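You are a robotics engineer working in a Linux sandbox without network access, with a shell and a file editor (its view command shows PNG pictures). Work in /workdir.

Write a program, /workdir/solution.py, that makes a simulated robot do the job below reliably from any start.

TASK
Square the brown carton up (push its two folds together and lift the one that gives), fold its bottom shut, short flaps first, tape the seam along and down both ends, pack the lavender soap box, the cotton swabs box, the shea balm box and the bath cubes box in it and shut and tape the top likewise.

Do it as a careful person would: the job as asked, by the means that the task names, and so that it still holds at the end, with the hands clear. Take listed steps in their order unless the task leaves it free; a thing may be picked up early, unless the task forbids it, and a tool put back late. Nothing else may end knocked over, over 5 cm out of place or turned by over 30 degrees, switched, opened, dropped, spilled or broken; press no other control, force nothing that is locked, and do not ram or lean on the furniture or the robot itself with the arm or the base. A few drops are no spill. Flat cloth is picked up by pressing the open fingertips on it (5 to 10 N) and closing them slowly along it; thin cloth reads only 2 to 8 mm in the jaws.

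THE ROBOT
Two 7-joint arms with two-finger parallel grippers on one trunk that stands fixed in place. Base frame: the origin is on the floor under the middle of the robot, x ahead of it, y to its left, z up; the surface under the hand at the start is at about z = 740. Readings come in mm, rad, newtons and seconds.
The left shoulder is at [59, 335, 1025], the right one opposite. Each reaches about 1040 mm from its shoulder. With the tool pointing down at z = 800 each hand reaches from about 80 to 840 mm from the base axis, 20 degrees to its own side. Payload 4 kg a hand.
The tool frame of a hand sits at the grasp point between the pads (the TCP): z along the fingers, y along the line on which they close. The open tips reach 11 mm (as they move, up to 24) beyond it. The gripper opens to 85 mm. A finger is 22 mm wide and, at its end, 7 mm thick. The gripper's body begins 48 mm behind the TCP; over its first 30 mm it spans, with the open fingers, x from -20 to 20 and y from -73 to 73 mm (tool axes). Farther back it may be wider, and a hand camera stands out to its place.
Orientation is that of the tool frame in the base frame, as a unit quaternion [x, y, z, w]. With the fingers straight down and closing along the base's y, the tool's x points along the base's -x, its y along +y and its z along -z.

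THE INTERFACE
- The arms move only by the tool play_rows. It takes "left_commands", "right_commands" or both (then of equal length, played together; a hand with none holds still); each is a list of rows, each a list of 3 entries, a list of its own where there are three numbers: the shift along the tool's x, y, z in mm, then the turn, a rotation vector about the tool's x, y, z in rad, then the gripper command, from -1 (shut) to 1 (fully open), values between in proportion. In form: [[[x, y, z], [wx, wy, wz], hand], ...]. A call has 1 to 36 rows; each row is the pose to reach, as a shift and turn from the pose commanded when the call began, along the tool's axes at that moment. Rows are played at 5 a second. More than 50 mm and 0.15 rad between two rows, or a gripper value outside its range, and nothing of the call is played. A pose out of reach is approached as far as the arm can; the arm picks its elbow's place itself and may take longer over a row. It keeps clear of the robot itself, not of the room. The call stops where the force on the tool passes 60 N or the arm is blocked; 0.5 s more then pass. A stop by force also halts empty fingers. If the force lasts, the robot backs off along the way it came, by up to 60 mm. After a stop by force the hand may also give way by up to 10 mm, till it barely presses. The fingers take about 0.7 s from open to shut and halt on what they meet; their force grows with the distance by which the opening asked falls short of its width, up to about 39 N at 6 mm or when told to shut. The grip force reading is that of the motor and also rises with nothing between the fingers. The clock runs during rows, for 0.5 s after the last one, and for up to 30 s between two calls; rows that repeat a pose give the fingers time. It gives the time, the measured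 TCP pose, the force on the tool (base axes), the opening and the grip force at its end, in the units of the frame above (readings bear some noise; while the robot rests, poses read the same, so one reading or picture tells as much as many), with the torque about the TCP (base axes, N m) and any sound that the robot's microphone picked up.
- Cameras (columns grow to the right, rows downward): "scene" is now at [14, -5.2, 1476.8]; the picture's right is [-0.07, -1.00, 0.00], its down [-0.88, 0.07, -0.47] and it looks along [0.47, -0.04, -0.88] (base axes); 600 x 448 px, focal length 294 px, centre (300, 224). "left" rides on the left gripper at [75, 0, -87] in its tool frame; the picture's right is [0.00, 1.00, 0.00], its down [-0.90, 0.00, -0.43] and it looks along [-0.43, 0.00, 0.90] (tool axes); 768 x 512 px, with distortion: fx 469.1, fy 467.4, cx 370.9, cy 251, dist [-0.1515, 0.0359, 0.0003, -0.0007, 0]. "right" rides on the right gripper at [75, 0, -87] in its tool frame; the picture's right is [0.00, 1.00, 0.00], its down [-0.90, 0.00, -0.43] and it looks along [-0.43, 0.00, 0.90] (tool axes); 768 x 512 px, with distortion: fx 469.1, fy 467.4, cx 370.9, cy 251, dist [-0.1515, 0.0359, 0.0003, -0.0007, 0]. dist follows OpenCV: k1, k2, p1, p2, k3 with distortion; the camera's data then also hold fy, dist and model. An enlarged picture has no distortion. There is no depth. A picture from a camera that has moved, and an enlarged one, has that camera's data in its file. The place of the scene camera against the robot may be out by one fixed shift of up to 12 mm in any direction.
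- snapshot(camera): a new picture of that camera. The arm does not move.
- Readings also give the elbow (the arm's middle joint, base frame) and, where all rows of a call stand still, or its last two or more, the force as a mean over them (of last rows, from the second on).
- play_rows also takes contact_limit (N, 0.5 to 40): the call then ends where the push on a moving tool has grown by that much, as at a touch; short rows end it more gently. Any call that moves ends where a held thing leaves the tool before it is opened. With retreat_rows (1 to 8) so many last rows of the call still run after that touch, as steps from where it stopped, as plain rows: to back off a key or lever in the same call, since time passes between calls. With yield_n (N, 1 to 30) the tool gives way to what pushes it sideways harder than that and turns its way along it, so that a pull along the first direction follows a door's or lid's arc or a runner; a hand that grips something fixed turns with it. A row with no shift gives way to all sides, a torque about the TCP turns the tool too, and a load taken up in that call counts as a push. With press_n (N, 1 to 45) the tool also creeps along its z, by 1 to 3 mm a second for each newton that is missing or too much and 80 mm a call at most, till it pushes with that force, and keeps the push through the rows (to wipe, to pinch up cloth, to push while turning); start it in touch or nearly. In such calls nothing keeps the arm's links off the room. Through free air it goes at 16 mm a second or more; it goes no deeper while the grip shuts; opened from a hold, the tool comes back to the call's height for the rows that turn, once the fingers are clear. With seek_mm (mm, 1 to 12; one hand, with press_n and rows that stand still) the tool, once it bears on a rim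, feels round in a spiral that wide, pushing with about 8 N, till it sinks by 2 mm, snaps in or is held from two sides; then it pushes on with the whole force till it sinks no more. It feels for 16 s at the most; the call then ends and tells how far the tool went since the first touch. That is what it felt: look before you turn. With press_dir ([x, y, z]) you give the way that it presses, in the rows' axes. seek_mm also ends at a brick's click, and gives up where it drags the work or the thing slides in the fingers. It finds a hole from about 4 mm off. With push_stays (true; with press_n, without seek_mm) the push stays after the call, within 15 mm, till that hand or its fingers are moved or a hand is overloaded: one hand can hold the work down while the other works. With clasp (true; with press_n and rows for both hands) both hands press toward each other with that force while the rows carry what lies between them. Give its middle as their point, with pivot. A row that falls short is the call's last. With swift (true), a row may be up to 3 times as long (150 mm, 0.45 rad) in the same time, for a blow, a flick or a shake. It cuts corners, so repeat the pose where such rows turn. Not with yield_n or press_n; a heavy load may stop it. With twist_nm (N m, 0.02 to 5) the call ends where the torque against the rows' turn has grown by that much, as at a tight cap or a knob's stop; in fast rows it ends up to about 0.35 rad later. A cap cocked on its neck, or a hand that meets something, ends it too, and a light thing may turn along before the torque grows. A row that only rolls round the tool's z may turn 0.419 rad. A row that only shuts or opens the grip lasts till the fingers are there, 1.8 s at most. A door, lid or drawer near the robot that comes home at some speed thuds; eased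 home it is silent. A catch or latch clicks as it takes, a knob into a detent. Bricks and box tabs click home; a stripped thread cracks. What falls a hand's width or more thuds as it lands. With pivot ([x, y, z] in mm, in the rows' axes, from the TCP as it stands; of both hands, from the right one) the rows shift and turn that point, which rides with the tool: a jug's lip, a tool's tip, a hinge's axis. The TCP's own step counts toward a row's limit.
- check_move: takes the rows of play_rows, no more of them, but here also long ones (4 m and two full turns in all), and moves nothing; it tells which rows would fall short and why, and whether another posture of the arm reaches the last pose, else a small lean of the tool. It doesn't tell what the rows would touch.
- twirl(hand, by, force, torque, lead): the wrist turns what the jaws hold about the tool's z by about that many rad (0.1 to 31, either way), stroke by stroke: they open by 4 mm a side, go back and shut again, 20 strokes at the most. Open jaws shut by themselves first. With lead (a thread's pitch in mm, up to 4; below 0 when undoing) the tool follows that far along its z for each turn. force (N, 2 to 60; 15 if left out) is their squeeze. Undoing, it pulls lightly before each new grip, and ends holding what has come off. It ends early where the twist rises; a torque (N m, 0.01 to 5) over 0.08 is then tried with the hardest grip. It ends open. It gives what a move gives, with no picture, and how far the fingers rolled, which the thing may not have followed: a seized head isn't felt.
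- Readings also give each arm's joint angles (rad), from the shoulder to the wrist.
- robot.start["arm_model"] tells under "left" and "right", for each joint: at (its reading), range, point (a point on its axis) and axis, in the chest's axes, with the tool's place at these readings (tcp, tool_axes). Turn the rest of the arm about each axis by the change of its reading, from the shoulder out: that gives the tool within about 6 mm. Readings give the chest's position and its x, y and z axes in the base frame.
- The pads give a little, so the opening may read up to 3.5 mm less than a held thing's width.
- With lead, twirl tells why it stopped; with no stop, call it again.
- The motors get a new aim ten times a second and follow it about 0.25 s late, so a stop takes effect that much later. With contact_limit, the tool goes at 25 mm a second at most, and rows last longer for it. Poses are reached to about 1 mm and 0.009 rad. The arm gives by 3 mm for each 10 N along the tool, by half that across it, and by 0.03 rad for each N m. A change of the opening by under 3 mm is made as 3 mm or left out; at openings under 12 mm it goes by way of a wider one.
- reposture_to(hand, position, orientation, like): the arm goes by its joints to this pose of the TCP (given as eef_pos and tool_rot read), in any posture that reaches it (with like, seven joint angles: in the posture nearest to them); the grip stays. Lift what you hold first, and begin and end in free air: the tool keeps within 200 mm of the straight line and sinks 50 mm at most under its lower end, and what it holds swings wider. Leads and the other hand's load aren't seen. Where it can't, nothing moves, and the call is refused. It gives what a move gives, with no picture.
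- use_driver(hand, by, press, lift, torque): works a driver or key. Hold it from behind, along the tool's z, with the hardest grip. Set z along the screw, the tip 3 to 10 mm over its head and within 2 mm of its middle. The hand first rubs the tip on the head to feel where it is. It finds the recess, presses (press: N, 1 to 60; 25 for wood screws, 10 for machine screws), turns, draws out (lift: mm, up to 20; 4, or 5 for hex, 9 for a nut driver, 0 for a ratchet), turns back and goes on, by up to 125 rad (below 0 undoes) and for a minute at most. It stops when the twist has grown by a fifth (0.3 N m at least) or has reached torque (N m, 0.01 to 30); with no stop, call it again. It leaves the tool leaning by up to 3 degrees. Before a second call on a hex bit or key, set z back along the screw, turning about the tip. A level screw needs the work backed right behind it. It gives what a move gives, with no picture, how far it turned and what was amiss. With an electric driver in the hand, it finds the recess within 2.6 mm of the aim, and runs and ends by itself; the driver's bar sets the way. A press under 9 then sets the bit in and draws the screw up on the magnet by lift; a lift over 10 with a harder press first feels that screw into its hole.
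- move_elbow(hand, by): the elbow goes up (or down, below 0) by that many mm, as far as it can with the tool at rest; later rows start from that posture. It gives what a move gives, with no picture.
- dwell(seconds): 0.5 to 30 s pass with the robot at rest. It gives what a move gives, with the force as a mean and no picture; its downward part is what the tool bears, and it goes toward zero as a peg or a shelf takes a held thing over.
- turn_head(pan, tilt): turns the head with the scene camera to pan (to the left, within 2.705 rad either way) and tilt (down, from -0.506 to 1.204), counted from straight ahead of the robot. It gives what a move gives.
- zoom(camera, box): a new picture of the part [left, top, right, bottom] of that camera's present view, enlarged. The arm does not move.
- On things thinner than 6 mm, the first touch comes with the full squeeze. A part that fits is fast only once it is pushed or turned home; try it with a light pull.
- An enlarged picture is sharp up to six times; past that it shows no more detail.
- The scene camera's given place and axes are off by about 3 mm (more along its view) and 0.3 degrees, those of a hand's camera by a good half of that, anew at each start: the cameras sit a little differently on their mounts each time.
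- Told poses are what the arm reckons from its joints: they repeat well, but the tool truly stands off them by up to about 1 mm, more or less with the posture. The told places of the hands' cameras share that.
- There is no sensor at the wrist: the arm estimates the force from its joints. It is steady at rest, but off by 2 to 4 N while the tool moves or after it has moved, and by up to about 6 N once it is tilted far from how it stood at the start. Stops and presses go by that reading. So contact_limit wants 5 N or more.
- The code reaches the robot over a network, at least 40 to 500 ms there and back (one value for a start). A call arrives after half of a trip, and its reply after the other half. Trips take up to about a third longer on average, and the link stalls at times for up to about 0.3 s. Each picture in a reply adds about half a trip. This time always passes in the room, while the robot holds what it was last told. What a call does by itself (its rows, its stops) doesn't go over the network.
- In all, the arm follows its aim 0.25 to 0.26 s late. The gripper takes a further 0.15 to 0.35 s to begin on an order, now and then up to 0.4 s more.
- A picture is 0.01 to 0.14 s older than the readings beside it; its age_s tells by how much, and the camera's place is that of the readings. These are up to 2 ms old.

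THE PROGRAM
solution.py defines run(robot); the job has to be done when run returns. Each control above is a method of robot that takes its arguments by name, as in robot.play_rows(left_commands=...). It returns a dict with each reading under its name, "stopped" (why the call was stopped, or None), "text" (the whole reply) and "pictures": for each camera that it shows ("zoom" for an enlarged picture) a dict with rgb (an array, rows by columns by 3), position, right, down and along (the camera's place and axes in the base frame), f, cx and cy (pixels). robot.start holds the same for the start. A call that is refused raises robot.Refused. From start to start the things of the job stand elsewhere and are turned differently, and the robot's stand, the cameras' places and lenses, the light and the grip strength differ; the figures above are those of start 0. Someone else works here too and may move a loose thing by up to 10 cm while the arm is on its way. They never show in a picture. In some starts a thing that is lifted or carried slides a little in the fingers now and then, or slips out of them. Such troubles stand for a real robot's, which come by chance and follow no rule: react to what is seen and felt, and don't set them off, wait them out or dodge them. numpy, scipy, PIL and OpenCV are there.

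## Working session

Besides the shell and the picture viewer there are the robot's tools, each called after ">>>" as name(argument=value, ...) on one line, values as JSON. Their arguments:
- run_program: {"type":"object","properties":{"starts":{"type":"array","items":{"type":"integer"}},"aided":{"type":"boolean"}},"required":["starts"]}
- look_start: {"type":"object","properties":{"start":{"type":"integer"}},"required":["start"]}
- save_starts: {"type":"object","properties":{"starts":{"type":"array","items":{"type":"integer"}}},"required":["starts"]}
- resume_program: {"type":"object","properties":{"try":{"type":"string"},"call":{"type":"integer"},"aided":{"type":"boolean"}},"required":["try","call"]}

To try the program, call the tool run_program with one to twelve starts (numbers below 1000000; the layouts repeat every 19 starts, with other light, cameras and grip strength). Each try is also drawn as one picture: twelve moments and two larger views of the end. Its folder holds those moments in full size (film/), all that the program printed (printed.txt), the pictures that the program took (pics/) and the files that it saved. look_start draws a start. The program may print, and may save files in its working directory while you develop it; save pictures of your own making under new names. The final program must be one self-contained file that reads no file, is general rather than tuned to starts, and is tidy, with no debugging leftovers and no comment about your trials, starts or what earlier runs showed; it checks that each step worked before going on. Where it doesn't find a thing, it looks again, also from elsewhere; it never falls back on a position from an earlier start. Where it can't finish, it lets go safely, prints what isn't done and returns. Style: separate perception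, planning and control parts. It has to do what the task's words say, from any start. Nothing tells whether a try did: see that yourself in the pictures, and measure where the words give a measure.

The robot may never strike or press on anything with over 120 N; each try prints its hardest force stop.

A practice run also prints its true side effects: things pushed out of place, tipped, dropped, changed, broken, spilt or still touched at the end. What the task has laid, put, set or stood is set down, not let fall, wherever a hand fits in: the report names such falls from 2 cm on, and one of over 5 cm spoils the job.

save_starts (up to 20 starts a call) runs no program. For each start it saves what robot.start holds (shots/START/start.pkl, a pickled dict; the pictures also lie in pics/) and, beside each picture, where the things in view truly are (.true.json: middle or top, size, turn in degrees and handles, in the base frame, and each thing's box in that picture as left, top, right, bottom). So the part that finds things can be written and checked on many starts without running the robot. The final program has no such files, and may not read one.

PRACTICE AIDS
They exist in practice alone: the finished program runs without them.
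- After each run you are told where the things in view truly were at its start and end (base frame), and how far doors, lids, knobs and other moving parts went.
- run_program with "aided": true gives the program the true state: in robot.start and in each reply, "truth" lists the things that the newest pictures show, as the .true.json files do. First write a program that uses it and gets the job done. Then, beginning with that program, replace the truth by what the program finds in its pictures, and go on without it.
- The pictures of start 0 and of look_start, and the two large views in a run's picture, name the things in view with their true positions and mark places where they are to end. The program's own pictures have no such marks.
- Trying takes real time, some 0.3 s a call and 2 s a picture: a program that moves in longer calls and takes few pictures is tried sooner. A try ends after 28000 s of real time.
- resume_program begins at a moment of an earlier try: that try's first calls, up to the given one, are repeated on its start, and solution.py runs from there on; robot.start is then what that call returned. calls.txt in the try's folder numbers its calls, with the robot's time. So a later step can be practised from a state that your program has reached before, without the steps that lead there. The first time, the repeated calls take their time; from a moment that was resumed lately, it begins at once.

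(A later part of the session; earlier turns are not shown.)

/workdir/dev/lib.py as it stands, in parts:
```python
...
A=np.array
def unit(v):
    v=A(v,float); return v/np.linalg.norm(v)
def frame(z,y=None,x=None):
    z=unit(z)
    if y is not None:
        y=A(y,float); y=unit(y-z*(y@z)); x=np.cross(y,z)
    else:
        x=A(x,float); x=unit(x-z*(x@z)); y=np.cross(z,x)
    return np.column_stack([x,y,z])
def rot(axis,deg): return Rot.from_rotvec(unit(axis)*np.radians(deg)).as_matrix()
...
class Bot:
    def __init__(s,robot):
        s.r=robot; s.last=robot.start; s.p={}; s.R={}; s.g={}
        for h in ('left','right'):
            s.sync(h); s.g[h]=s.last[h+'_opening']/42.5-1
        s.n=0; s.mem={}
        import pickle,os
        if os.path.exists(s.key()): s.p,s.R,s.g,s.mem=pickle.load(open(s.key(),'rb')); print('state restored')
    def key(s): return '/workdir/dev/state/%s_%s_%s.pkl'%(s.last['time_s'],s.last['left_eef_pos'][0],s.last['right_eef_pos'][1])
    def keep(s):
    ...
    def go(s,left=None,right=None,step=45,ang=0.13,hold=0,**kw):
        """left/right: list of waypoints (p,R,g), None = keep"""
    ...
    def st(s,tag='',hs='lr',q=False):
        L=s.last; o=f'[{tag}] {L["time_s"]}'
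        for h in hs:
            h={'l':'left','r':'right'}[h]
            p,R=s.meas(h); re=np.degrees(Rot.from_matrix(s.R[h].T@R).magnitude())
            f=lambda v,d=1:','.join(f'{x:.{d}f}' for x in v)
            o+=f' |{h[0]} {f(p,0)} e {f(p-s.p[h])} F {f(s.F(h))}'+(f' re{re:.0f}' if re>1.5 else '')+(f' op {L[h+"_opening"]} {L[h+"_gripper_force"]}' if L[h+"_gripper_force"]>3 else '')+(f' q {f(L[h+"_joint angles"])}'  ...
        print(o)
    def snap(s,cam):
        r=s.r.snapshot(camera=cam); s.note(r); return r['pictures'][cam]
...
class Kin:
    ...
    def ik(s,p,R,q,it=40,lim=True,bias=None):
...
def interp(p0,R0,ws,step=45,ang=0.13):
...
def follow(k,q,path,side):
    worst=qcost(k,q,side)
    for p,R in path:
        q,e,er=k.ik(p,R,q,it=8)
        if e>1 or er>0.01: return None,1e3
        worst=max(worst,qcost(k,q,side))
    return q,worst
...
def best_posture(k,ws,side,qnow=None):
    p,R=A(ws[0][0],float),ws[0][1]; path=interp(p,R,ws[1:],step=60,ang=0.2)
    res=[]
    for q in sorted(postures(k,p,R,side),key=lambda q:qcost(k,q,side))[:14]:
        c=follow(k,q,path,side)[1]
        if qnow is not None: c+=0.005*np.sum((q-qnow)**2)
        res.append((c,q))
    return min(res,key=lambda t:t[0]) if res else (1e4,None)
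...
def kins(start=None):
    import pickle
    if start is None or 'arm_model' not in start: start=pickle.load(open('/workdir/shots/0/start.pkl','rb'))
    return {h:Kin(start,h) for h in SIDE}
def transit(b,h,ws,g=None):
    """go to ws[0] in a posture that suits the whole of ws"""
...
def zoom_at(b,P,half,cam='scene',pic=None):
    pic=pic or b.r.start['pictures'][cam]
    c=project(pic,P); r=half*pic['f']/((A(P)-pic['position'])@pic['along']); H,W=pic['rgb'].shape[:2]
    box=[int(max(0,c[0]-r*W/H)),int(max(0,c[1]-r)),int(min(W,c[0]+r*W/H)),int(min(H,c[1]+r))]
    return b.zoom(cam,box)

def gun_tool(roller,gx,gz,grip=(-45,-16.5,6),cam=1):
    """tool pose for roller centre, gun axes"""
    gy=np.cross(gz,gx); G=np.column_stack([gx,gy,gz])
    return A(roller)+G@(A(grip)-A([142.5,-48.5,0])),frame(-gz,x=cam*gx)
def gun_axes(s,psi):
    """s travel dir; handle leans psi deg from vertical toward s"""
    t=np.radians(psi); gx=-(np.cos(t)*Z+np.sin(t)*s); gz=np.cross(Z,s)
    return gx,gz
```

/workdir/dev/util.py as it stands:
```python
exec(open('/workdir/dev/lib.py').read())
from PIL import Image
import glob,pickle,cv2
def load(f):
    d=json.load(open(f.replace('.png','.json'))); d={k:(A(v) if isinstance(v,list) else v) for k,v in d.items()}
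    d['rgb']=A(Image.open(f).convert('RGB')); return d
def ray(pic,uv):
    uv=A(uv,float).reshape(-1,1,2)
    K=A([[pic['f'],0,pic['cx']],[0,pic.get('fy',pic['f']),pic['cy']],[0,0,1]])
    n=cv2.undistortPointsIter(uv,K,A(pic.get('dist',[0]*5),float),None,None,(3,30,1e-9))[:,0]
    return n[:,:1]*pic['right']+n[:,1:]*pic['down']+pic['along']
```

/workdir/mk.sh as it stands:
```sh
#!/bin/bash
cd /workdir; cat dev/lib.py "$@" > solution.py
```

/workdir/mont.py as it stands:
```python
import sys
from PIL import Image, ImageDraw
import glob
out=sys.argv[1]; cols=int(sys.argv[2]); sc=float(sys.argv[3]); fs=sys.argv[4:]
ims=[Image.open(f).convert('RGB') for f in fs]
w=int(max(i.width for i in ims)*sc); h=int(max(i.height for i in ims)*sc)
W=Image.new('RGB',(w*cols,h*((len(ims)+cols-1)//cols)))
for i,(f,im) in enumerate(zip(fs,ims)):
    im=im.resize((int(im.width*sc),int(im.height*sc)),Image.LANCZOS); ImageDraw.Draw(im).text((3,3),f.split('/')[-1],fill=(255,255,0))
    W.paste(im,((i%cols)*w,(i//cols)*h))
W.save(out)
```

```bash
cd /workdir; cat > dev/e5.py <<'E'
def run(robot):
    b=Bot(robot)
    a=np.radians(-1.6); gx=A([np.cos(a),np.sin(a),0]); gy=np.cross(Z,gx); c=A([545,-559,769.])
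    roller=c+142.5*gx-48.5*gy
    p,R=gun_tool(roller,gx,Z)
    s=unit([-1,-0.5,0]); r0=A([590,-230,0.])
    w=[gun_tool(r0+Z*z+s*d,*gun_axes(s,psi)) for d,z,psi in ((0,880,10),(0,765,10),(150,765,10),(170,820,-40))]
    transit(b,'left',[(A([500,-40,900.]),frame([0,-0.5,-1],x=Y)),(A([500,-70,765.]),frame([0,-0.5,-1],x=Y))],1)
    b.go(left=(A([500,-70,790.]),)); b.go(left=(A([500,-70,757.]),),step=5); b.st()
    transit(b,'right',[(p+Z*150,R),(p,R),(p+Z*250,R)],0.3)
    b.go(right=(p,R)); b.st('pre',q=True)
    b.go(right=(p,R,-1),hold=4); b.st('grip'); b.snap('right')
    b.go(right=(p+Z*300,R),step=20,hold=3); b.st('lift'); print(b.last['right_torque']); b.snap('right'); print(b.T.get('red tape gun'))
    transit(b,'right',w); b.st('up',q=True); print(b.last['right_torque']); b.snap('right'); print(b.T.get('red tape gun'))
    b.go(right=gun_tool(r0+Z*780,*gun_axes(s,10)),hold=3); b.st('near')
    b.go(right=gun_tool(r0+Z*750,*gun_axes(s,10)),contact_limit=8,step=5); b.st('touch')
    b.go(right=(b.p['right']-Z*2,),hold=3); b.st('press')
    zoom_at(b,[550,-260,800],130)
    for i in range(5):
        b.go(right=(b.p['right']+s*25,),step=5,hold=2); b.st(i); print(b.last['right_torque'])
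    print([l for l in b.last['text'].split('\n') if l[:5] not in ('left_','right','chest')])
    zoom_at(b,[550,-260,800],130); print(b.T.get('red tape gun'),[k for k in b.T if 'carton' not in k])
E
./mk.sh dev/e5.py; cat > last.sh <<'E'
#!/bin/bash
# show printed output and montage of pictures of the last run: last.sh cols scale
cd /workdir; R=$(ls -d runs/* | sort | tail -1); echo $R
F=$(ls $R/pics/*.png | grep -v "/000_"); [ -n "$F" ] && python3 mont.py v/a.png ${1:-3} ${2:-0.8} $F
tail -1 $R/calls.txt
E
chmod +x last.sh
```

```text
(no output)
```

>>> run_program(starts=[0], aided=true)

```text
start 0: the program crashed; ended at 36 s after 12 calls; force stops 0; side effects: care carton left is still touched; care carton left bottom is still touched; wp gun is still touched; picture: runs/012_start0/film.png
truly, at the start (base frame, mm): brown carton middle [529.0, -145.0, 742.0], turned -95.0 degrees; lavender soap box middle [592.0, 80.0, 761.0], turned 34.0 degrees; brown carton inside top [484.0, -141.0, 818.0], turned -95.0 degrees; cotton swabs box middle [592.0, 238.0, 764.0], turned 34.0 degrees; shea balm box middle [666.0, 131.0, 764.0], turned 34.0 degrees; bath cubes box middle [518.0, 187.0, 762.0], turned 34.0 degrees; grey goods tray middle [592.0, 159.0, 746.0], turned 34.0 degrees; brown carton left wall middle [532.0, -110.0, 748.0], turned to 2.0 degrees (shut 90.0, open 0.0); brown carton back wall middle [515.0, -294.0, 751.0], turned to 178.0 degrees (shut 90.0, open 0.0); brown carton front bottom flap middle [440.0, -136.0, 742.0], turned to 0.0 degrees (shut 90.0, open 0.0); brown carton left bottom flap middle [448.0, -102.0, 748.0], turned to 0.0 degrees (shut 90.0, open 0.0); brown carton back bottom flap middle [426.0, -286.0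, 751.0], turned to 0.0 degrees (shut 90.0, open 0.0); brown carton front top flap middle [617.0, -153.0, 742.0], turned to 0.0 degrees (shut 90.0, open 0.0); brown carton left top flap middle [617.0, -118.0, 748.0], turned to 0.0 degrees (shut 90.0, open 0.0); brown carton back top flap middle [603.0, -303.0, 751.0], turned to 0.0 degrees (shut 90.0, open 0.0); carton leaflet middle [877.0, -251.0, 873.0], turned -92.0 degrees
truly, at the end (base frame, mm): brown carton middle [529.0, -145.0, 742.0], turned -96.0 degrees; lavender soap box middle [592.0, 80.0, 761.0], turned 34.0 degrees; brown carton inside top [485.0, -141.0, 818.0], turned -96.0 degrees; cotton swabs box middle [592.0, 238.0, 764.0], turned 34.0 degrees; shea balm box middle [666.0, 131.0, 764.0], turned 34.0 degrees; bath cubes box middle [518.0, 187.0, 762.0], turned 34.0 degrees; brown carton left wall middle [532.0, -110.0, 748.0], turned to 2.0 degrees (shut 90.0, open 0.0); brown carton left bottom flap middle [448.0, -102.0, 748.0], turned to 0.3 degrees (shut 90.0, open 0.0); red tape gun middle [545.0, -558.0, 1068.0], turned -2.0 degrees; brown carton front bottom flap middle [441.0, -137.0, 742.0], turned to -0.0 degrees (shut 90.0, open 0.0); brown carton left top flap middle [617.0, -118.0, 748.0], turned to 0.0 degrees (shut 90.0, open 0.0); brown carton front top flap middle [617.0, -154.0, 742.0], turned to 0.0 degrees (shut 90.0, open 0.0); brown carton back wall middle [515.0, -294.0, 751.0], turned to 178.0 degrees (shut 90.0, open 0.0); brown carton back bottom flap middle [426.0, -286.0, 751.0], turned to 0.0 degrees (shut 90.0, open 0.0); grey goods tray middle [592.0, 159.0, 746.0], turned 34.0 degrees; brown carton back top flap middle [603.0, -303.0, 751.0], turned to 0.0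 degrees (shut 90.0, open 0.0)
truly, parts that move: brown carton left wall turns from 90 (shut) to 0 (open) degrees: 2 at the start, 2 to 2 on the way, 2 at the end; brown carton back wall turns from 90 (shut) to 0 (open) degrees: 178 at the start, 178 to 178 on the way, 178 at the end; brown carton front bottom flap turns from 90 (shut) to 0 (open) degrees: 0 at the start, 0 to 0 on the way, -0 at the end; brown carton left bottom flap turns from 90 (shut) to 0 (open) degrees: 0 at the start, 0 to 0.3 on the way, 0.3 at the end; brown carton back bottom flap turns from 90 (shut) to 0 (open) degrees: 0 at the start, 0 to 0 on the way, 0 at the end; brown carton front top flap turns from 90 (shut) to 0 (open) degrees: 0 at the start, 0 to 0 on the way, 0 at the end; brown carton left top flap turns from 90 (shut) to 0 (open) degrees: 0 at the start, 0 to 0 on the way, 0 at the end; brown carton back top flap turns from 90 (shut) to 0 (open) degrees: 0 at the start, 0 to 0 on the way, 0 at the end
transit left 0.12 1000.0 [ 0.1  0.7 -0.6  1.6  0.   0.7 -2.1]
[] 18.7 |l 501,-71,763 e 0.6,-0.8,5.7 F -3.0,2.9,11.1 |r 507,-195,1049 e -0.2,0.0,0.1 F 0.4,0.0,-0.6
transit right 0.03 1000.0 [-0.7  0.6 -0.4  1.5  0.2  1.1  0.3]
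[pre] 28.9 |l 501,-71,763 e 0.8,-0.9,5.7 F -2.8,2.8,11.2 q 0.2,1.0,-0.5,1.6,0.1,0.4,-2.1 |r 499,-574,774 e -0.4,0.0,-0.5 F 0.8,-1.0,1.9 q -0.7,0.8,-0.3,1.6,0.3,0.7,0.2
[grip] 31.4 |l 501,-71,763 e 0.8,-1.0,5.7 F -2.7,2.7,11.4 |r 499,-574,775 e -0.4,0.0,0.2 F 1.3,-0.9,0.4 op 22.0 39.2
[lift] 35.8 |l 501,-71,763 e 0.8,-1.0,5.7 F -1.8,1.3,10.8 |r 499,-574,1075 e -0.9,0.2,-0.3 F 0.6,-2.2,-3.6 op 22.0 38.5
[0.25, 0.52, -0.04]
{'name': 'red tape gun', 'centre': [545.0, -558.0, 1068.0], 'size': [307.0, 125.0, 58.0], 'yaw': -2.0, 'tilt': 0, 'foot_top_z': [1039.0, 1098.0], 'handles': [[451.0, -573.0, 1068.0]]}
transit right 1.85 1000.0 [-0.5  1.4 -1.3  0.6 -0.3  1.9 -1.3]
Traceback (most recent call last):
  File "solution.py", line 240, in run
    transit(b,'right',w); b.st('up',q=True); print(b.last['right_torque']); b.snap('right'); print(b.T.get('red tape gun'))
    ~~~~~~~^^^^^^^^^^^^^
  File "solution.py", line 183, in transit
    b.last=b.r.reposture_to(hand=h,position=A(ws[0][0],float).tolist(),orientation=Rot.from_matrix(ws[0][1]).as_quat().tolist(),like=q.tolist())
           ~~~~~~~~~~~~~~~~^^^^^^^^^^^^^^^^^^^^^^^^^^^^^^^^^^^^^^^^^^^^^^^^^^^^^^^^^^^^^^^^^^^^^^^^^^^^^^^^^^^^^^^^^^^^^^^^^^^^^^^^^^^^^^^^^^^^^
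Refused: it found no way there; nothing moved
```

```bash
cd /workdir; ./last.sh
```

```text
runs/012_start0
11 36.0 s snapshot
```

View /workdir/v/a.png

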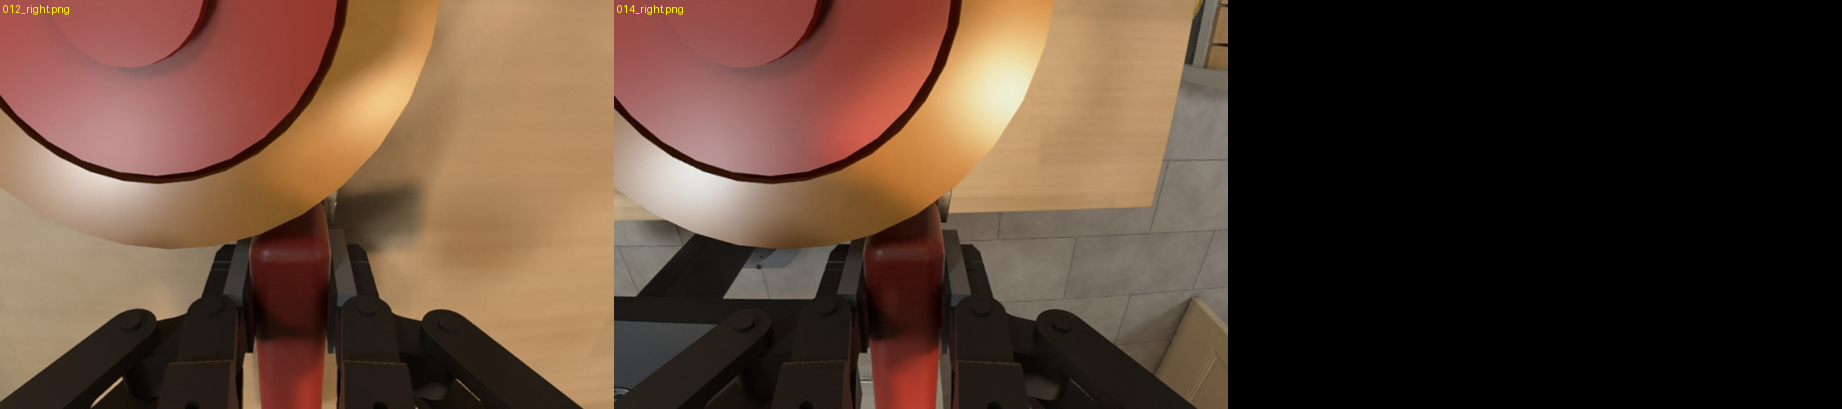

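```bash
cd /workdir; cat > dev/t.py <<'E'
exec(open('dev/util.py').read())
K=kins(); k=K['right']
a=np.radians(-1.6); gx=A([np.cos(a),np.sin(a),0]); gy=np.cross(Z,gx); c=A([545,-559,769.])
p,R=gun_tool(c+142.5*gx-48.5*gy,gx,Z); p=p+Z*300
q0=k.ik(p,R,[-0.7,0.5,-0.4,1.3,0.2,1.3,0.3])[0]; print(q0)
for az in (170,180,190,200):
  for r0 in (A([560,-230,0.]),A([560,-300,0.]),A([520,-330,0.])):
    s=A([np.cos(np.radians(az)),np.sin(np.radians(az)),0])
    w=[gun_tool(r0+Z*z+s*d,*gun_axes(s,psi)) for d,z,psi in ((0,850,20),(0,765,20),(130,765,20),(150,820,-30))]
    out=[]
    for via in ([],[(A([450,-350,1080.]),rot(Z,90)@R)],[(A([450,-300,1050.]),rot(Z,180-10)@R)],[(A([450,-300,1050.]),rot(Z,-90)@R)],[(A([450,-300,1050.]),rot(X,60)@R)]):
        q,cst=follow(k,q0,interp(p,R,via+w),-1); out.append(min(cst,99))
    print(az,r0,A(out),best_posture(k,w,-1))
E
time python3 dev/t.py
```

```text
[-0.7  0.5 -0.4  1.1  0.2  1.5  0.3]
170 [ 560. -230.    0.] [ 0.5  2.5 99.   0.   0. ] (np.float64(0.01086646209908562), array([-1. ,  1. , -0.8,  1.8, -0.9,  1.2, -0.4]))
170 [ 560. -300.    0.] [ 0.9 99.  99.   0.   0. ] (np.float64(0.009614959269442351), array([-1. ,  1. , -0.8,  1.7, -0.8,  1.3, -0.5]))
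170 [ 520. -330.    0.] [ 0.9 99.  99.   0.   0. ] (np.float64(0.00849774768802925), array([-1.2,  1. , -0.8,  1.7, -0.8,  1.4, -0.5]))
180 [ 560. -230.    0.] [ 1.1 99.  99.   0.   0. ] (np.float64(0.009773440932895033), array([-0.9,  1.1, -0.8,  1.6, -0.8,  1.4, -0.5]))
180 [ 560. -300.    0.] [ 1.9 99.  99.   0.1  0.1] (np.float64(0.00890631848081343), array([-0.9,  1.1, -0.7,  1.5, -0.8,  1.5, -0.6]))
180 [ 520. -330.    0.] [ 1.8 99.  99.   0.3  0.2] (np.float64(0.007979525093565054), array([-1. ,  1.1, -0.8,  1.5, -0.7,  1.6, -0.5]))
190 [ 560. -230.    0.] [ 2.2 99.  99.   0.1  0.1] (np.float64(0.00893638157271074), array([-0.8,  1.1, -0.7,  1.4, -0.8,  1.6, -0.6]))
190 [ 560. -300.    0.] [99.  99.  99.   0.8  1. ] (np.float64(0.2240282388572403), array([-0.8,  1.2, -0.7,  1.3, -0.7,  1.7, -0.7]))
190 [ 520. -330.    0.] [99.  99.  99.   1.2  1.3] (np.float64(0.08843934157825566), array([-1.1,  1.3, -1.1,  1.3, -0.4,  1.6, -0.8]))
200 [ 560. -230.    0.] [99.  99.  99.   0.9  1.2] (np.float64(0.0975701526915055), array([-0.7,  1.3, -0.9,  1.2, -0.5,  1.7, -0.8]))
200 [ 560. -300.    0.] [99 99 99 99 99] (np.float64(0.5502534830700933), array([-0.9,  1.5, -1.3,  1. , -0.2,  1.8, -1.1]))
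200 [ 520. -330.    0.] [99 99 99 99 99] (np.float64(0.5512358349929122), array([-1. ,  1.5, -1.4,  1.1, -0.2,  1.8, -1.1]))
real	0m2.906s
user	0m3.013s
sys	0m0.036s
```

```bash
cd /workdir; cat > dev/e5.py <<'E'
def run(robot):
    b=Bot(robot)
    s=-X; r0=A([600,-260,0.])
    b.go(right=[(A([450,-300,1050.]),rot(X,60)@b.R['right']),gun_tool(r0+Z*850,*gun_axes(s,20))],step=25,ang=0.08,hold=2); b.st('up',q=True); b.snap('right'); print(b.T.get('red tape gun'))
    b.go(right=gun_tool(r0+Z*780,*gun_axes(s,20)),hold=3); b.st('near')
    b.go(right=gun_tool(r0+Z*750,*gun_axes(s,20)),contact_limit=8,step=5); b.st('touch')
    b.go(right=(b.p['right']-Z*2,),hold=3); b.st('press')
    cam=b.snap('scene')
    zoom_at(b,[550,-260,800],130,pic=cam)
    for i in range(5):
        b.go(right=(b.p['right']+s*25,),step=5,hold=2); b.st(i); print(b.last['right_torque'])
    print([l for l in b.last['text'].split('\n') if l[:5] not in ('left_','right','chest')])
    zoom_at(b,[550,-260,800],130,pic=cam); print(b.T.get('red tape gun'),[k for k in b.T if 'carton' not in k])
E
./mk.sh dev/e5.py
```

```text
(no output)
```

>>> resume_program(try="runs/012_start0", call=10, aided=true)

```text
start 0: the program ran to its end; ended at 59 s after 13 calls; force stops 0; side effects: care carton left is still touched; care carton left bottom is still touched; picture: runs/013_start0/film.png
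truly, at the start (base frame, mm): brown carton middle [529.0, -145.0, 742.0], turned -95.0 degrees; lavender soap box middle [592.0, 80.0, 761.0], turned 34.0 degrees; brown carton inside top [484.0, -141.0, 818.0], turned -95.0 degrees; cotton swabs box middle [592.0, 238.0, 764.0], turned 34.0 degrees; shea balm box middle [666.0, 131.0, 764.0], turned 34.0 degrees; bath cubes box middle [518.0, 187.0, 762.0], turned 34.0 degrees; grey goods tray middle [592.0, 159.0, 746.0], turned 34.0 degrees; brown carton left wall middle [532.0, -110.0, 748.0], turned to 2.0 degrees (shut 90.0, open 0.0); brown carton back wall middle [515.0, -294.0, 751.0], turned to 178.0 degrees (shut 90.0, open 0.0); brown carton front bottom flap middle [440.0, -136.0, 742.0], turned to 0.0 degrees (shut 90.0, open 0.0); brown carton left bottom flap middle [448.0, -102.0, 748.0], turned to 0.0 degrees (shut 90.0, open 0.0); brown carton back bottom flap middle [426.0, -286.0, 751.0], turned to 0.0 degrees (shut 90.0, open 0.0); brown carton front top flap middle [617.0, -153.0, 742.0], turned to 0.0 degrees (shut 90.0, open 0.0); brown carton left top flap middle [617.0, -118.0, 748.0], turned to 0.0 degrees (shut 90.0, open 0.0); brown carton back top flap middle [603.0, -303.0, 751.0], turned to 0.0 degrees (shut 90.0, open 0.0); carton leaflet middle [877.0, -251.0, 873.0], turned -92.0 degrees
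truly, at the end (base frame, mm): brown carton middle [529.0, -145.0, 742.0], turned -96.0 degrees; lavender soap box middle [592.0, 80.0, 761.0], turned 34.0 degrees; brown carton inside top [485.0, -141.0, 818.0], turned -96.0 degrees; cotton swabs box middle [592.0, 238.0, 764.0], turned 34.0 degrees; shea balm box middle [666.0, 131.0, 764.0], turned 34.0 degrees; bath cubes box middle [518.0, 187.0, 762.0], turned 34.0 degrees; brown carton left wall middle [532.0, -110.0, 748.0], turned to 2.0 degrees (shut 90.0, open 0.0); brown carton left bottom flap middle [448.0, -102.0, 748.0], turned to 0.3 degrees (shut 90.0, open 0.0); brown carton front bottom flap middle [441.0, -137.0, 742.0], turned to -0.0 degrees (shut 90.0, open 0.0); brown carton left top flap middle [617.0, -118.0, 748.0], turned to 0.0 degrees (shut 90.0, open 0.0); brown carton front top flap middle [618.0, -154.0, 742.0], turned to 0.0 degrees (shut 90.0, open 0.0); brown carton back bottom flap middle [426.0, -286.0, 751.0], turned to 0.0 degrees (shut 90.0, open 0.0); brown carton back wall middle [515.0, -294.0, 751.0], turned to 178.0 degrees (shut 90.0, open 0.0); grey goods tray middle [592.0, 159.0, 746.0], turned 34.0 degrees; brown carton back top flap middle [603.0, -303.0, 751.0], turned to 0.0 degrees (shut 90.0, open 0.0); red tape gun middle [471.0, -590.0, 769.0], turned 13.0 degrees
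truly, parts that move: brown carton left wall turns from 90 (shut) to 0 (open) degrees: 2 at the start, 2 to 2 on the way, 2 at the end; brown carton back wall turns from 90 (shut) to 0 (open) degrees: 178 at the start, 178 to 178 on the way, 178 at the end; brown carton front bottom flap turns from 90 (shut) to 0 (open) degrees: 0 at the start, 0 to 0 on the way, -0 at the end; brown carton left bottom flap turns from 90 (shut) to 0 (open) degrees: 0 at the start, 0 to 0.3 on the way, 0.3 at the end; brown carton back bottom flap turns from 90 (shut) to 0 (open) degrees: 0 at the start, 0 to 0 on the way, 0 at the end; brown carton front top flap turns from 90 (shut) to 0 (open) degrees: 0 at the start, 0 to 0 on the way, 0 at the end; brown carton left top flap turns from 90 (shut) to 0 (open) degrees: 0 at the start, 0 to 0 on the way, 0 at the end; brown carton back top flap turns from 90 (shut) to 0 (open) degrees: 0 at the start, 0 to 0 on the way, 0 at the end
[up] 43.1 |l 501,-71,763 e 0.0,0.0,0.0 F -2.1,1.5,11.2 q 0.2,1.0,-0.5,1.6,0.1,0.4,-2.1 |r 566,-266,1038 e 0.2,0.2,1.2 F -0.3,-0.7,0.0 q -0.7,1.0,-0.5,1.4,-1.0,1.6,-0.5
None
[near] 45.0 |l 501,-71,763 e 0.0,0.0,0.0 F -2.1,1.5,11.2 |r 566,-265,969 e 0.6,0.7,1.6 F 0.2,-0.7,1.0
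[touch] 46.8 |l 501,-71,763 e 0.0,0.0,0.0 F -2.1,1.5,11.3 |r 566,-265,938 e 0.3,0.7,1.0 F 1.8,-0.3,0.1
[press] 48.2 |l 501,-71,763 e 0.0,0.0,0.0 F -2.0,1.4,11.2 |r 567,-266,936 e 0.9,0.5,1.3 F 1.1,-0.7,0.4
[0] 50.7 |l 501,-71,763 e 0.0,0.0,0.0 F -2.1,1.4,11.3 |r 541,-265,937 e 0.5,0.6,2.0 F 0.7,-1.2,-0.4
[-0.06, 0.1, 0.03]
[1] 52.8 |l 501,-71,763 e 0.0,0.0,0.0 F -2.1,1.4,11.2 |r 516,-265,937 e 0.5,0.7,2.0 F 0.8,-0.7,-1.2
[0.1, 0.27, 0.06]
[2] 54.8 |l 501,-71,763 e 0.0,0.0,0.0 F -2.2,1.3,11.2 |r 492,-266,937 e 1.0,0.0,1.7 F 1.0,0.3,-1.1
[0.08, 0.08, -0.01]
[3] 56.8 |l 501,-71,763 e 0.0,0.0,0.0 F -2.1,1.5,11.3 |r 466,-266,937 e 0.6,0.4,2.1 F 0.9,-0.7,-0.3
[-0.05, 0.14, 0.03]
[4] 58.9 |l 501,-71,763 e 0.0,0.0,0.0 F -2.2,1.4,11.3 |r 442,-266,937 e 0.9,0.5,2.2 F 0.9,-1.2,0.7
[-0.17, 0.22, 0.0]
['time_s: 58.9', 'head pan, tilt: [-0.075, 1.079]']
{'name': 'red tape gun', 'centre': [471.0, -590.0, 769.0], 'size': [307.0, 125.0, 58.0], 'yaw': 13.0, 'tilt': 0, 'foot_top_z': [740.0, 798.0], 'handles': [[384.0, -628.0, 769.0]]} ['lavender soap box', 'cotton swabs box', 'shea balm box', 'bath cubes box', 'grey goods tray', 'red tape gun']
```

```bash
cd /workdir; ./last.sh 2 1
```

```text
runs/013_start0
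23 59.0 s zoom
```

View /workdir/v/a.png

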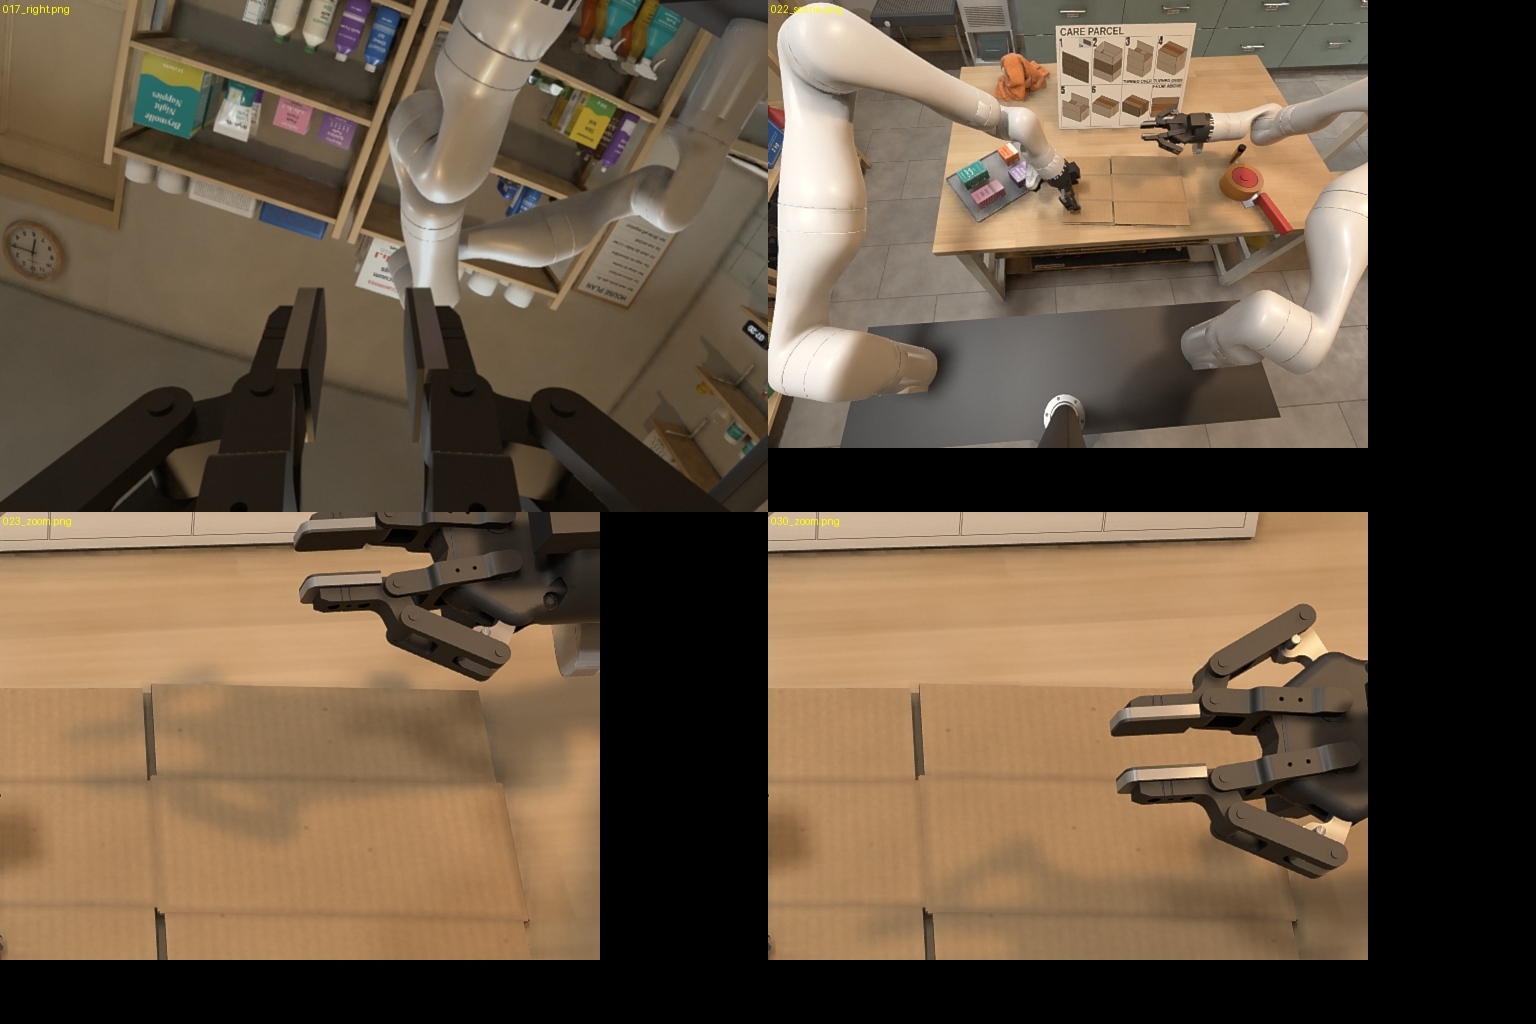

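```bash
cd /workdir; ls dev/state | tail -8; tail -5 runs/012_start0/calls.txt; sed -n 8,12p runs/013_start0/calls.txt; python3 - <<'E'
s=open('dev/lib.py').read()
s=s.replace("""        if os.path.exists(s.key()): s.p,s.R,s.g,s.mem=pickle.load(open(s.key(),'rb')); print('state restored')
""","""        if s.last['time_s']>0:
            import glob
            me=A([float(v) for v in s.key()[19:-4].split('_')])
            fs=[f for f in glob.glob('/workdir/dev/state/*.pkl') if np.all(np.abs(A([float(v) for v in f[19:-4].split('_')])-me)<[3,1.5,1.5])]
            f=min(fs,key=lambda f:(round(abs(float(f[19:].split('_')[0])-me[0]),1),-os.path.getmtime(f)))
            s.p,s.R,s.g,s.mem=pickle.load(open(f,'rb')); print('state restored',f[19:],me)
""")
open('dev/lib.py','w').write(s)
E
./mk.sh dev/e5.py
```

```text
45.0_500.7_-265.3.pkl
46.8_500.7_-265.3.pkl
48.2_500.7_-265.5.pkl
50.7_500.7_-265.4.pkl
52.8_500.7_-265.3.pkl
54.8_500.7_-266.0.pkl
56.8_500.7_-265.6.pkl
58.9_500.7_-265.5.pkl
7 28.9 s play_rows
8 31.4 s play_rows
9 31.5 s snapshot
10 35.8 s play_rows
11 36.0 s snapshot
8 31.4 s play_rows
9 31.5 s snapshot
10 35.8 s play_rows
11 43.1 s play_rows
12 43.2 s snapshot
```

>>> resume_program(try="runs/012_start0", call=10, aided=true)

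```text
start 0: the program ran to its end; ended at 59 s after 13 calls; force stops 0; side effects: care carton left bottom is still touched; wp gun is still touched; picture: runs/014_start0/film.png
truly, at the start (base frame, mm): brown carton middle [529.0, -145.0, 742.0], turned -95.0 degrees; lavender soap box middle [592.0, 80.0, 761.0], turned 34.0 degrees; brown carton inside top [484.0, -141.0, 818.0], turned -95.0 degrees; cotton swabs box middle [592.0, 238.0, 764.0], turned 34.0 degrees; shea balm box middle [666.0, 131.0, 764.0], turned 34.0 degrees; bath cubes box middle [518.0, 187.0, 762.0], turned 34.0 degrees; grey goods tray middle [592.0, 159.0, 746.0], turned 34.0 degrees; brown carton left wall middle [532.0, -110.0, 748.0], turned to 2.0 degrees (shut 90.0, open 0.0); brown carton back wall middle [515.0, -294.0, 751.0], turned to 178.0 degrees (shut 90.0, open 0.0); brown carton front bottom flap middle [440.0, -136.0, 742.0], turned to 0.0 degrees (shut 90.0, open 0.0); brown carton left bottom flap middle [448.0, -102.0, 748.0], turned to 0.0 degrees (shut 90.0, open 0.0); brown carton back bottom flap middle [426.0, -286.0, 751.0], turned to 0.0 degrees (shut 90.0, open 0.0); brown carton front top flap middle [617.0, -153.0, 742.0], turned to 0.0 degrees (shut 90.0, open 0.0); brown carton left top flap middle [617.0, -118.0, 748.0], turned to 0.0 degrees (shut 90.0, open 0.0); brown carton back top flap middle [603.0, -303.0, 751.0], turned to 0.0 degrees (shut 90.0, open 0.0); carton leaflet middle [877.0, -251.0, 873.0], turned -92.0 degrees
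truly, at the end (base frame, mm): brown carton middle [529.0, -145.0, 742.0], turned -96.0 degrees; lavender soap box middle [592.0, 80.0, 761.0], turned 34.0 degrees; brown carton inside top [485.0, -141.0, 818.0], turned -96.0 degrees; cotton swabs box middle [592.0, 238.0, 764.0], turned 34.0 degrees; shea balm box middle [666.0, 131.0, 764.0], turned 34.0 degrees; bath cubes box middle [518.0, 187.0, 762.0], turned 34.0 degrees; brown carton left wall middle [532.0, -110.0, 748.0], turned to 2.0 degrees (shut 90.0, open 0.0); brown carton left bottom flap middle [448.0, -102.0, 748.0], turned to 0.4 degrees (shut 90.0, open 0.0); red tape gun middle [474.0, -260.0, 915.0], turned 0.0 degrees; brown carton front bottom flap middle [441.0, -137.0, 742.0], turned to 0.0 degrees (shut 90.0, open 0.0); brown carton left top flap middle [617.0, -118.0, 748.0], turned to 0.0 degrees (shut 90.0, open 0.0); brown carton front top flap middle [617.0, -154.0, 742.0], turned to 0.0 degrees (shut 90.0, open 0.0); brown carton back bottom flap middle [426.0, -286.0, 751.0], turned to 0.0 degrees (shut 90.0, open 0.0); brown carton back wall middle [515.0, -294.0, 751.0], turned to 178.0 degrees (shut 90.0, open 0.0); grey goods tray middle [592.0, 159.0, 746.0], turned 34.0 degrees; brown carton back top flap middle [603.0, -303.0, 751.0], turned to 0.5 degrees (shut 90.0, open 0.0)
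truly, parts that move: brown carton left wall turns from 90 (shut) to 0 (open) degrees: 2 at the start, 2 to 2 on the way, 2 at the end; brown carton back wall turns from 90 (shut) to 0 (open) degrees: 178 at the start, 178 to 178 on the way, 178 at the end; brown carton front bottom flap turns from 90 (shut) to 0 (open) degrees: 0 at the start, 0 to 0 on the way, 0 at the end; brown carton left bottom flap turns from 90 (shut) to 0 (open) degrees: 0 at the start, 0 to 0.4 on the way, 0.4 at the end; brown carton back bottom flap turns from 90 (shut) to 0 (open) degrees: 0 at the start, 0 to 0 on the way, 0 at the end; brown carton front top flap turns from 90 (shut) to 0 (open) degrees: 0 at the start, 0 to 0 on the way, 0 at the end; brown carton left top flap turns from 90 (shut) to 0 (open) degrees: 0 at the start, 0 to 0 on the way, 0 at the end; brown carton back top flap turns from 90 (shut) to 0 (open) degrees: 0 at the start, 0 to 0.5 on the way, 0.5 at the end
state restored 35.8_500.8_-574.0.pkl [  35.8  500.7 -573.9]
[up] 43.1 |l 501,-71,763 e 0.7,-0.8,5.6 F -2.3,1.6,11.3 q 0.2,1.0,-0.5,1.6,0.1,0.4,-2.1 |r 566,-266,1037 e -0.1,0.0,-0.1 F -0.4,-0.4,-4.0 op 22.0 39.1 q -0.7,1.0,-0.5,1.4,-1.0,1.6,-0.5
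{'name': 'red tape gun', 'centre': [598.0, -260.0, 1000.0], 'size': [307.0, 125.0, 58.0], 'yaw': 0.0, 'tilt': 90, 'foot_top_z': [834.0, 1166.0], 'handles': [[550.0, -260.0, 1082.0]]}
[near] 45.0 |l 501,-71,763 e 0.7,-0.8,5.6 F -2.1,1.5,11.3 |r 566,-266,967 e -0.3,0.1,0.1 F 0.1,-0.8,-3.1 op 22.0 38.6
STOP stopped in row 6 (right hand): the force on the tool changed by as much as was asked
[touch] 46.7 |l 501,-71,763 e 0.8,-0.6,6.0 F -0.9,0.6,2.7 |r 566,-266,952 e 0.0,0.0,0.0 F 2.2,-0.4,-3.3 op 22.0 39.1
[press] 48.2 |l 501,-71,763 e 0.7,-0.6,6.0 F -0.3,0.9,1.9 |r 566,-266,952 e 0.0,0.0,2.0 F 1.8,-1.0,2.9 op 22.0 38.9
[0] 50.7 |l 501,-71,763 e 0.7,-0.6,6.0 F -0.4,0.8,1.9 |r 541,-266,952 e -0.1,0.1,2.1 F 1.4,-0.9,2.5 op 22.0 39.0
[-0.07, -0.09, 0.07]
[1] 52.8 |l 501,-71,763 e 0.7,-0.6,6.0 F -0.6,0.8,2.0 |r 516,-266,952 e -0.1,-0.3,2.2 F 1.6,-0.3,1.9 op 22.0 38.5
[0.13, 0.07, 0.08]
[2] 54.8 |l 501,-71,763 e 0.7,-0.6,6.0 F -0.7,0.8,2.0 |r 491,-266,952 e -0.2,-0.3,2.2 F 1.5,0.2,2.0 op 22.0 39.1
[0.05, -0.14, -0.01]
[3] 56.8 |l 501,-71,763 e 0.6,-0.6,6.0 F -0.7,0.7,2.0 |r 467,-266,952 e 0.7,-0.1,2.0 F 1.6,-0.5,3.4 op 22.0 38.8
[-0.06, -0.09, 0.07]
[4] 58.9 |l 501,-71,763 e 0.6,-0.6,6.0 F -0.9,0.8,2.0 |r 441,-266,952 e 0.2,-0.3,2.0 F 1.6,-1.4,4.0 op 22.0 38.1
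[-0.15, 0.03, 0.0]
['time_s: 58.9', 'head pan, tilt: [-0.075, 1.079]']
{'name': 'red tape gun', 'centre': [474.0, -260.0, 915.0], 'size': [307.0, 125.0, 58.0], 'yaw': 0.0, 'tilt': 90, 'foot_top_z': [749.0, 1080.0], 'handles': [[424.0, -260.0, 996.0]]} ['lavender soap box', 'cotton swabs box', 'shea balm box', 'bath cubes box', 'red tape gun', 'grey goods tray']
```

```bash
cd /workdir; ./last.sh 2 1
```

```text
runs/014_start0
23 59.0 s zoom
```

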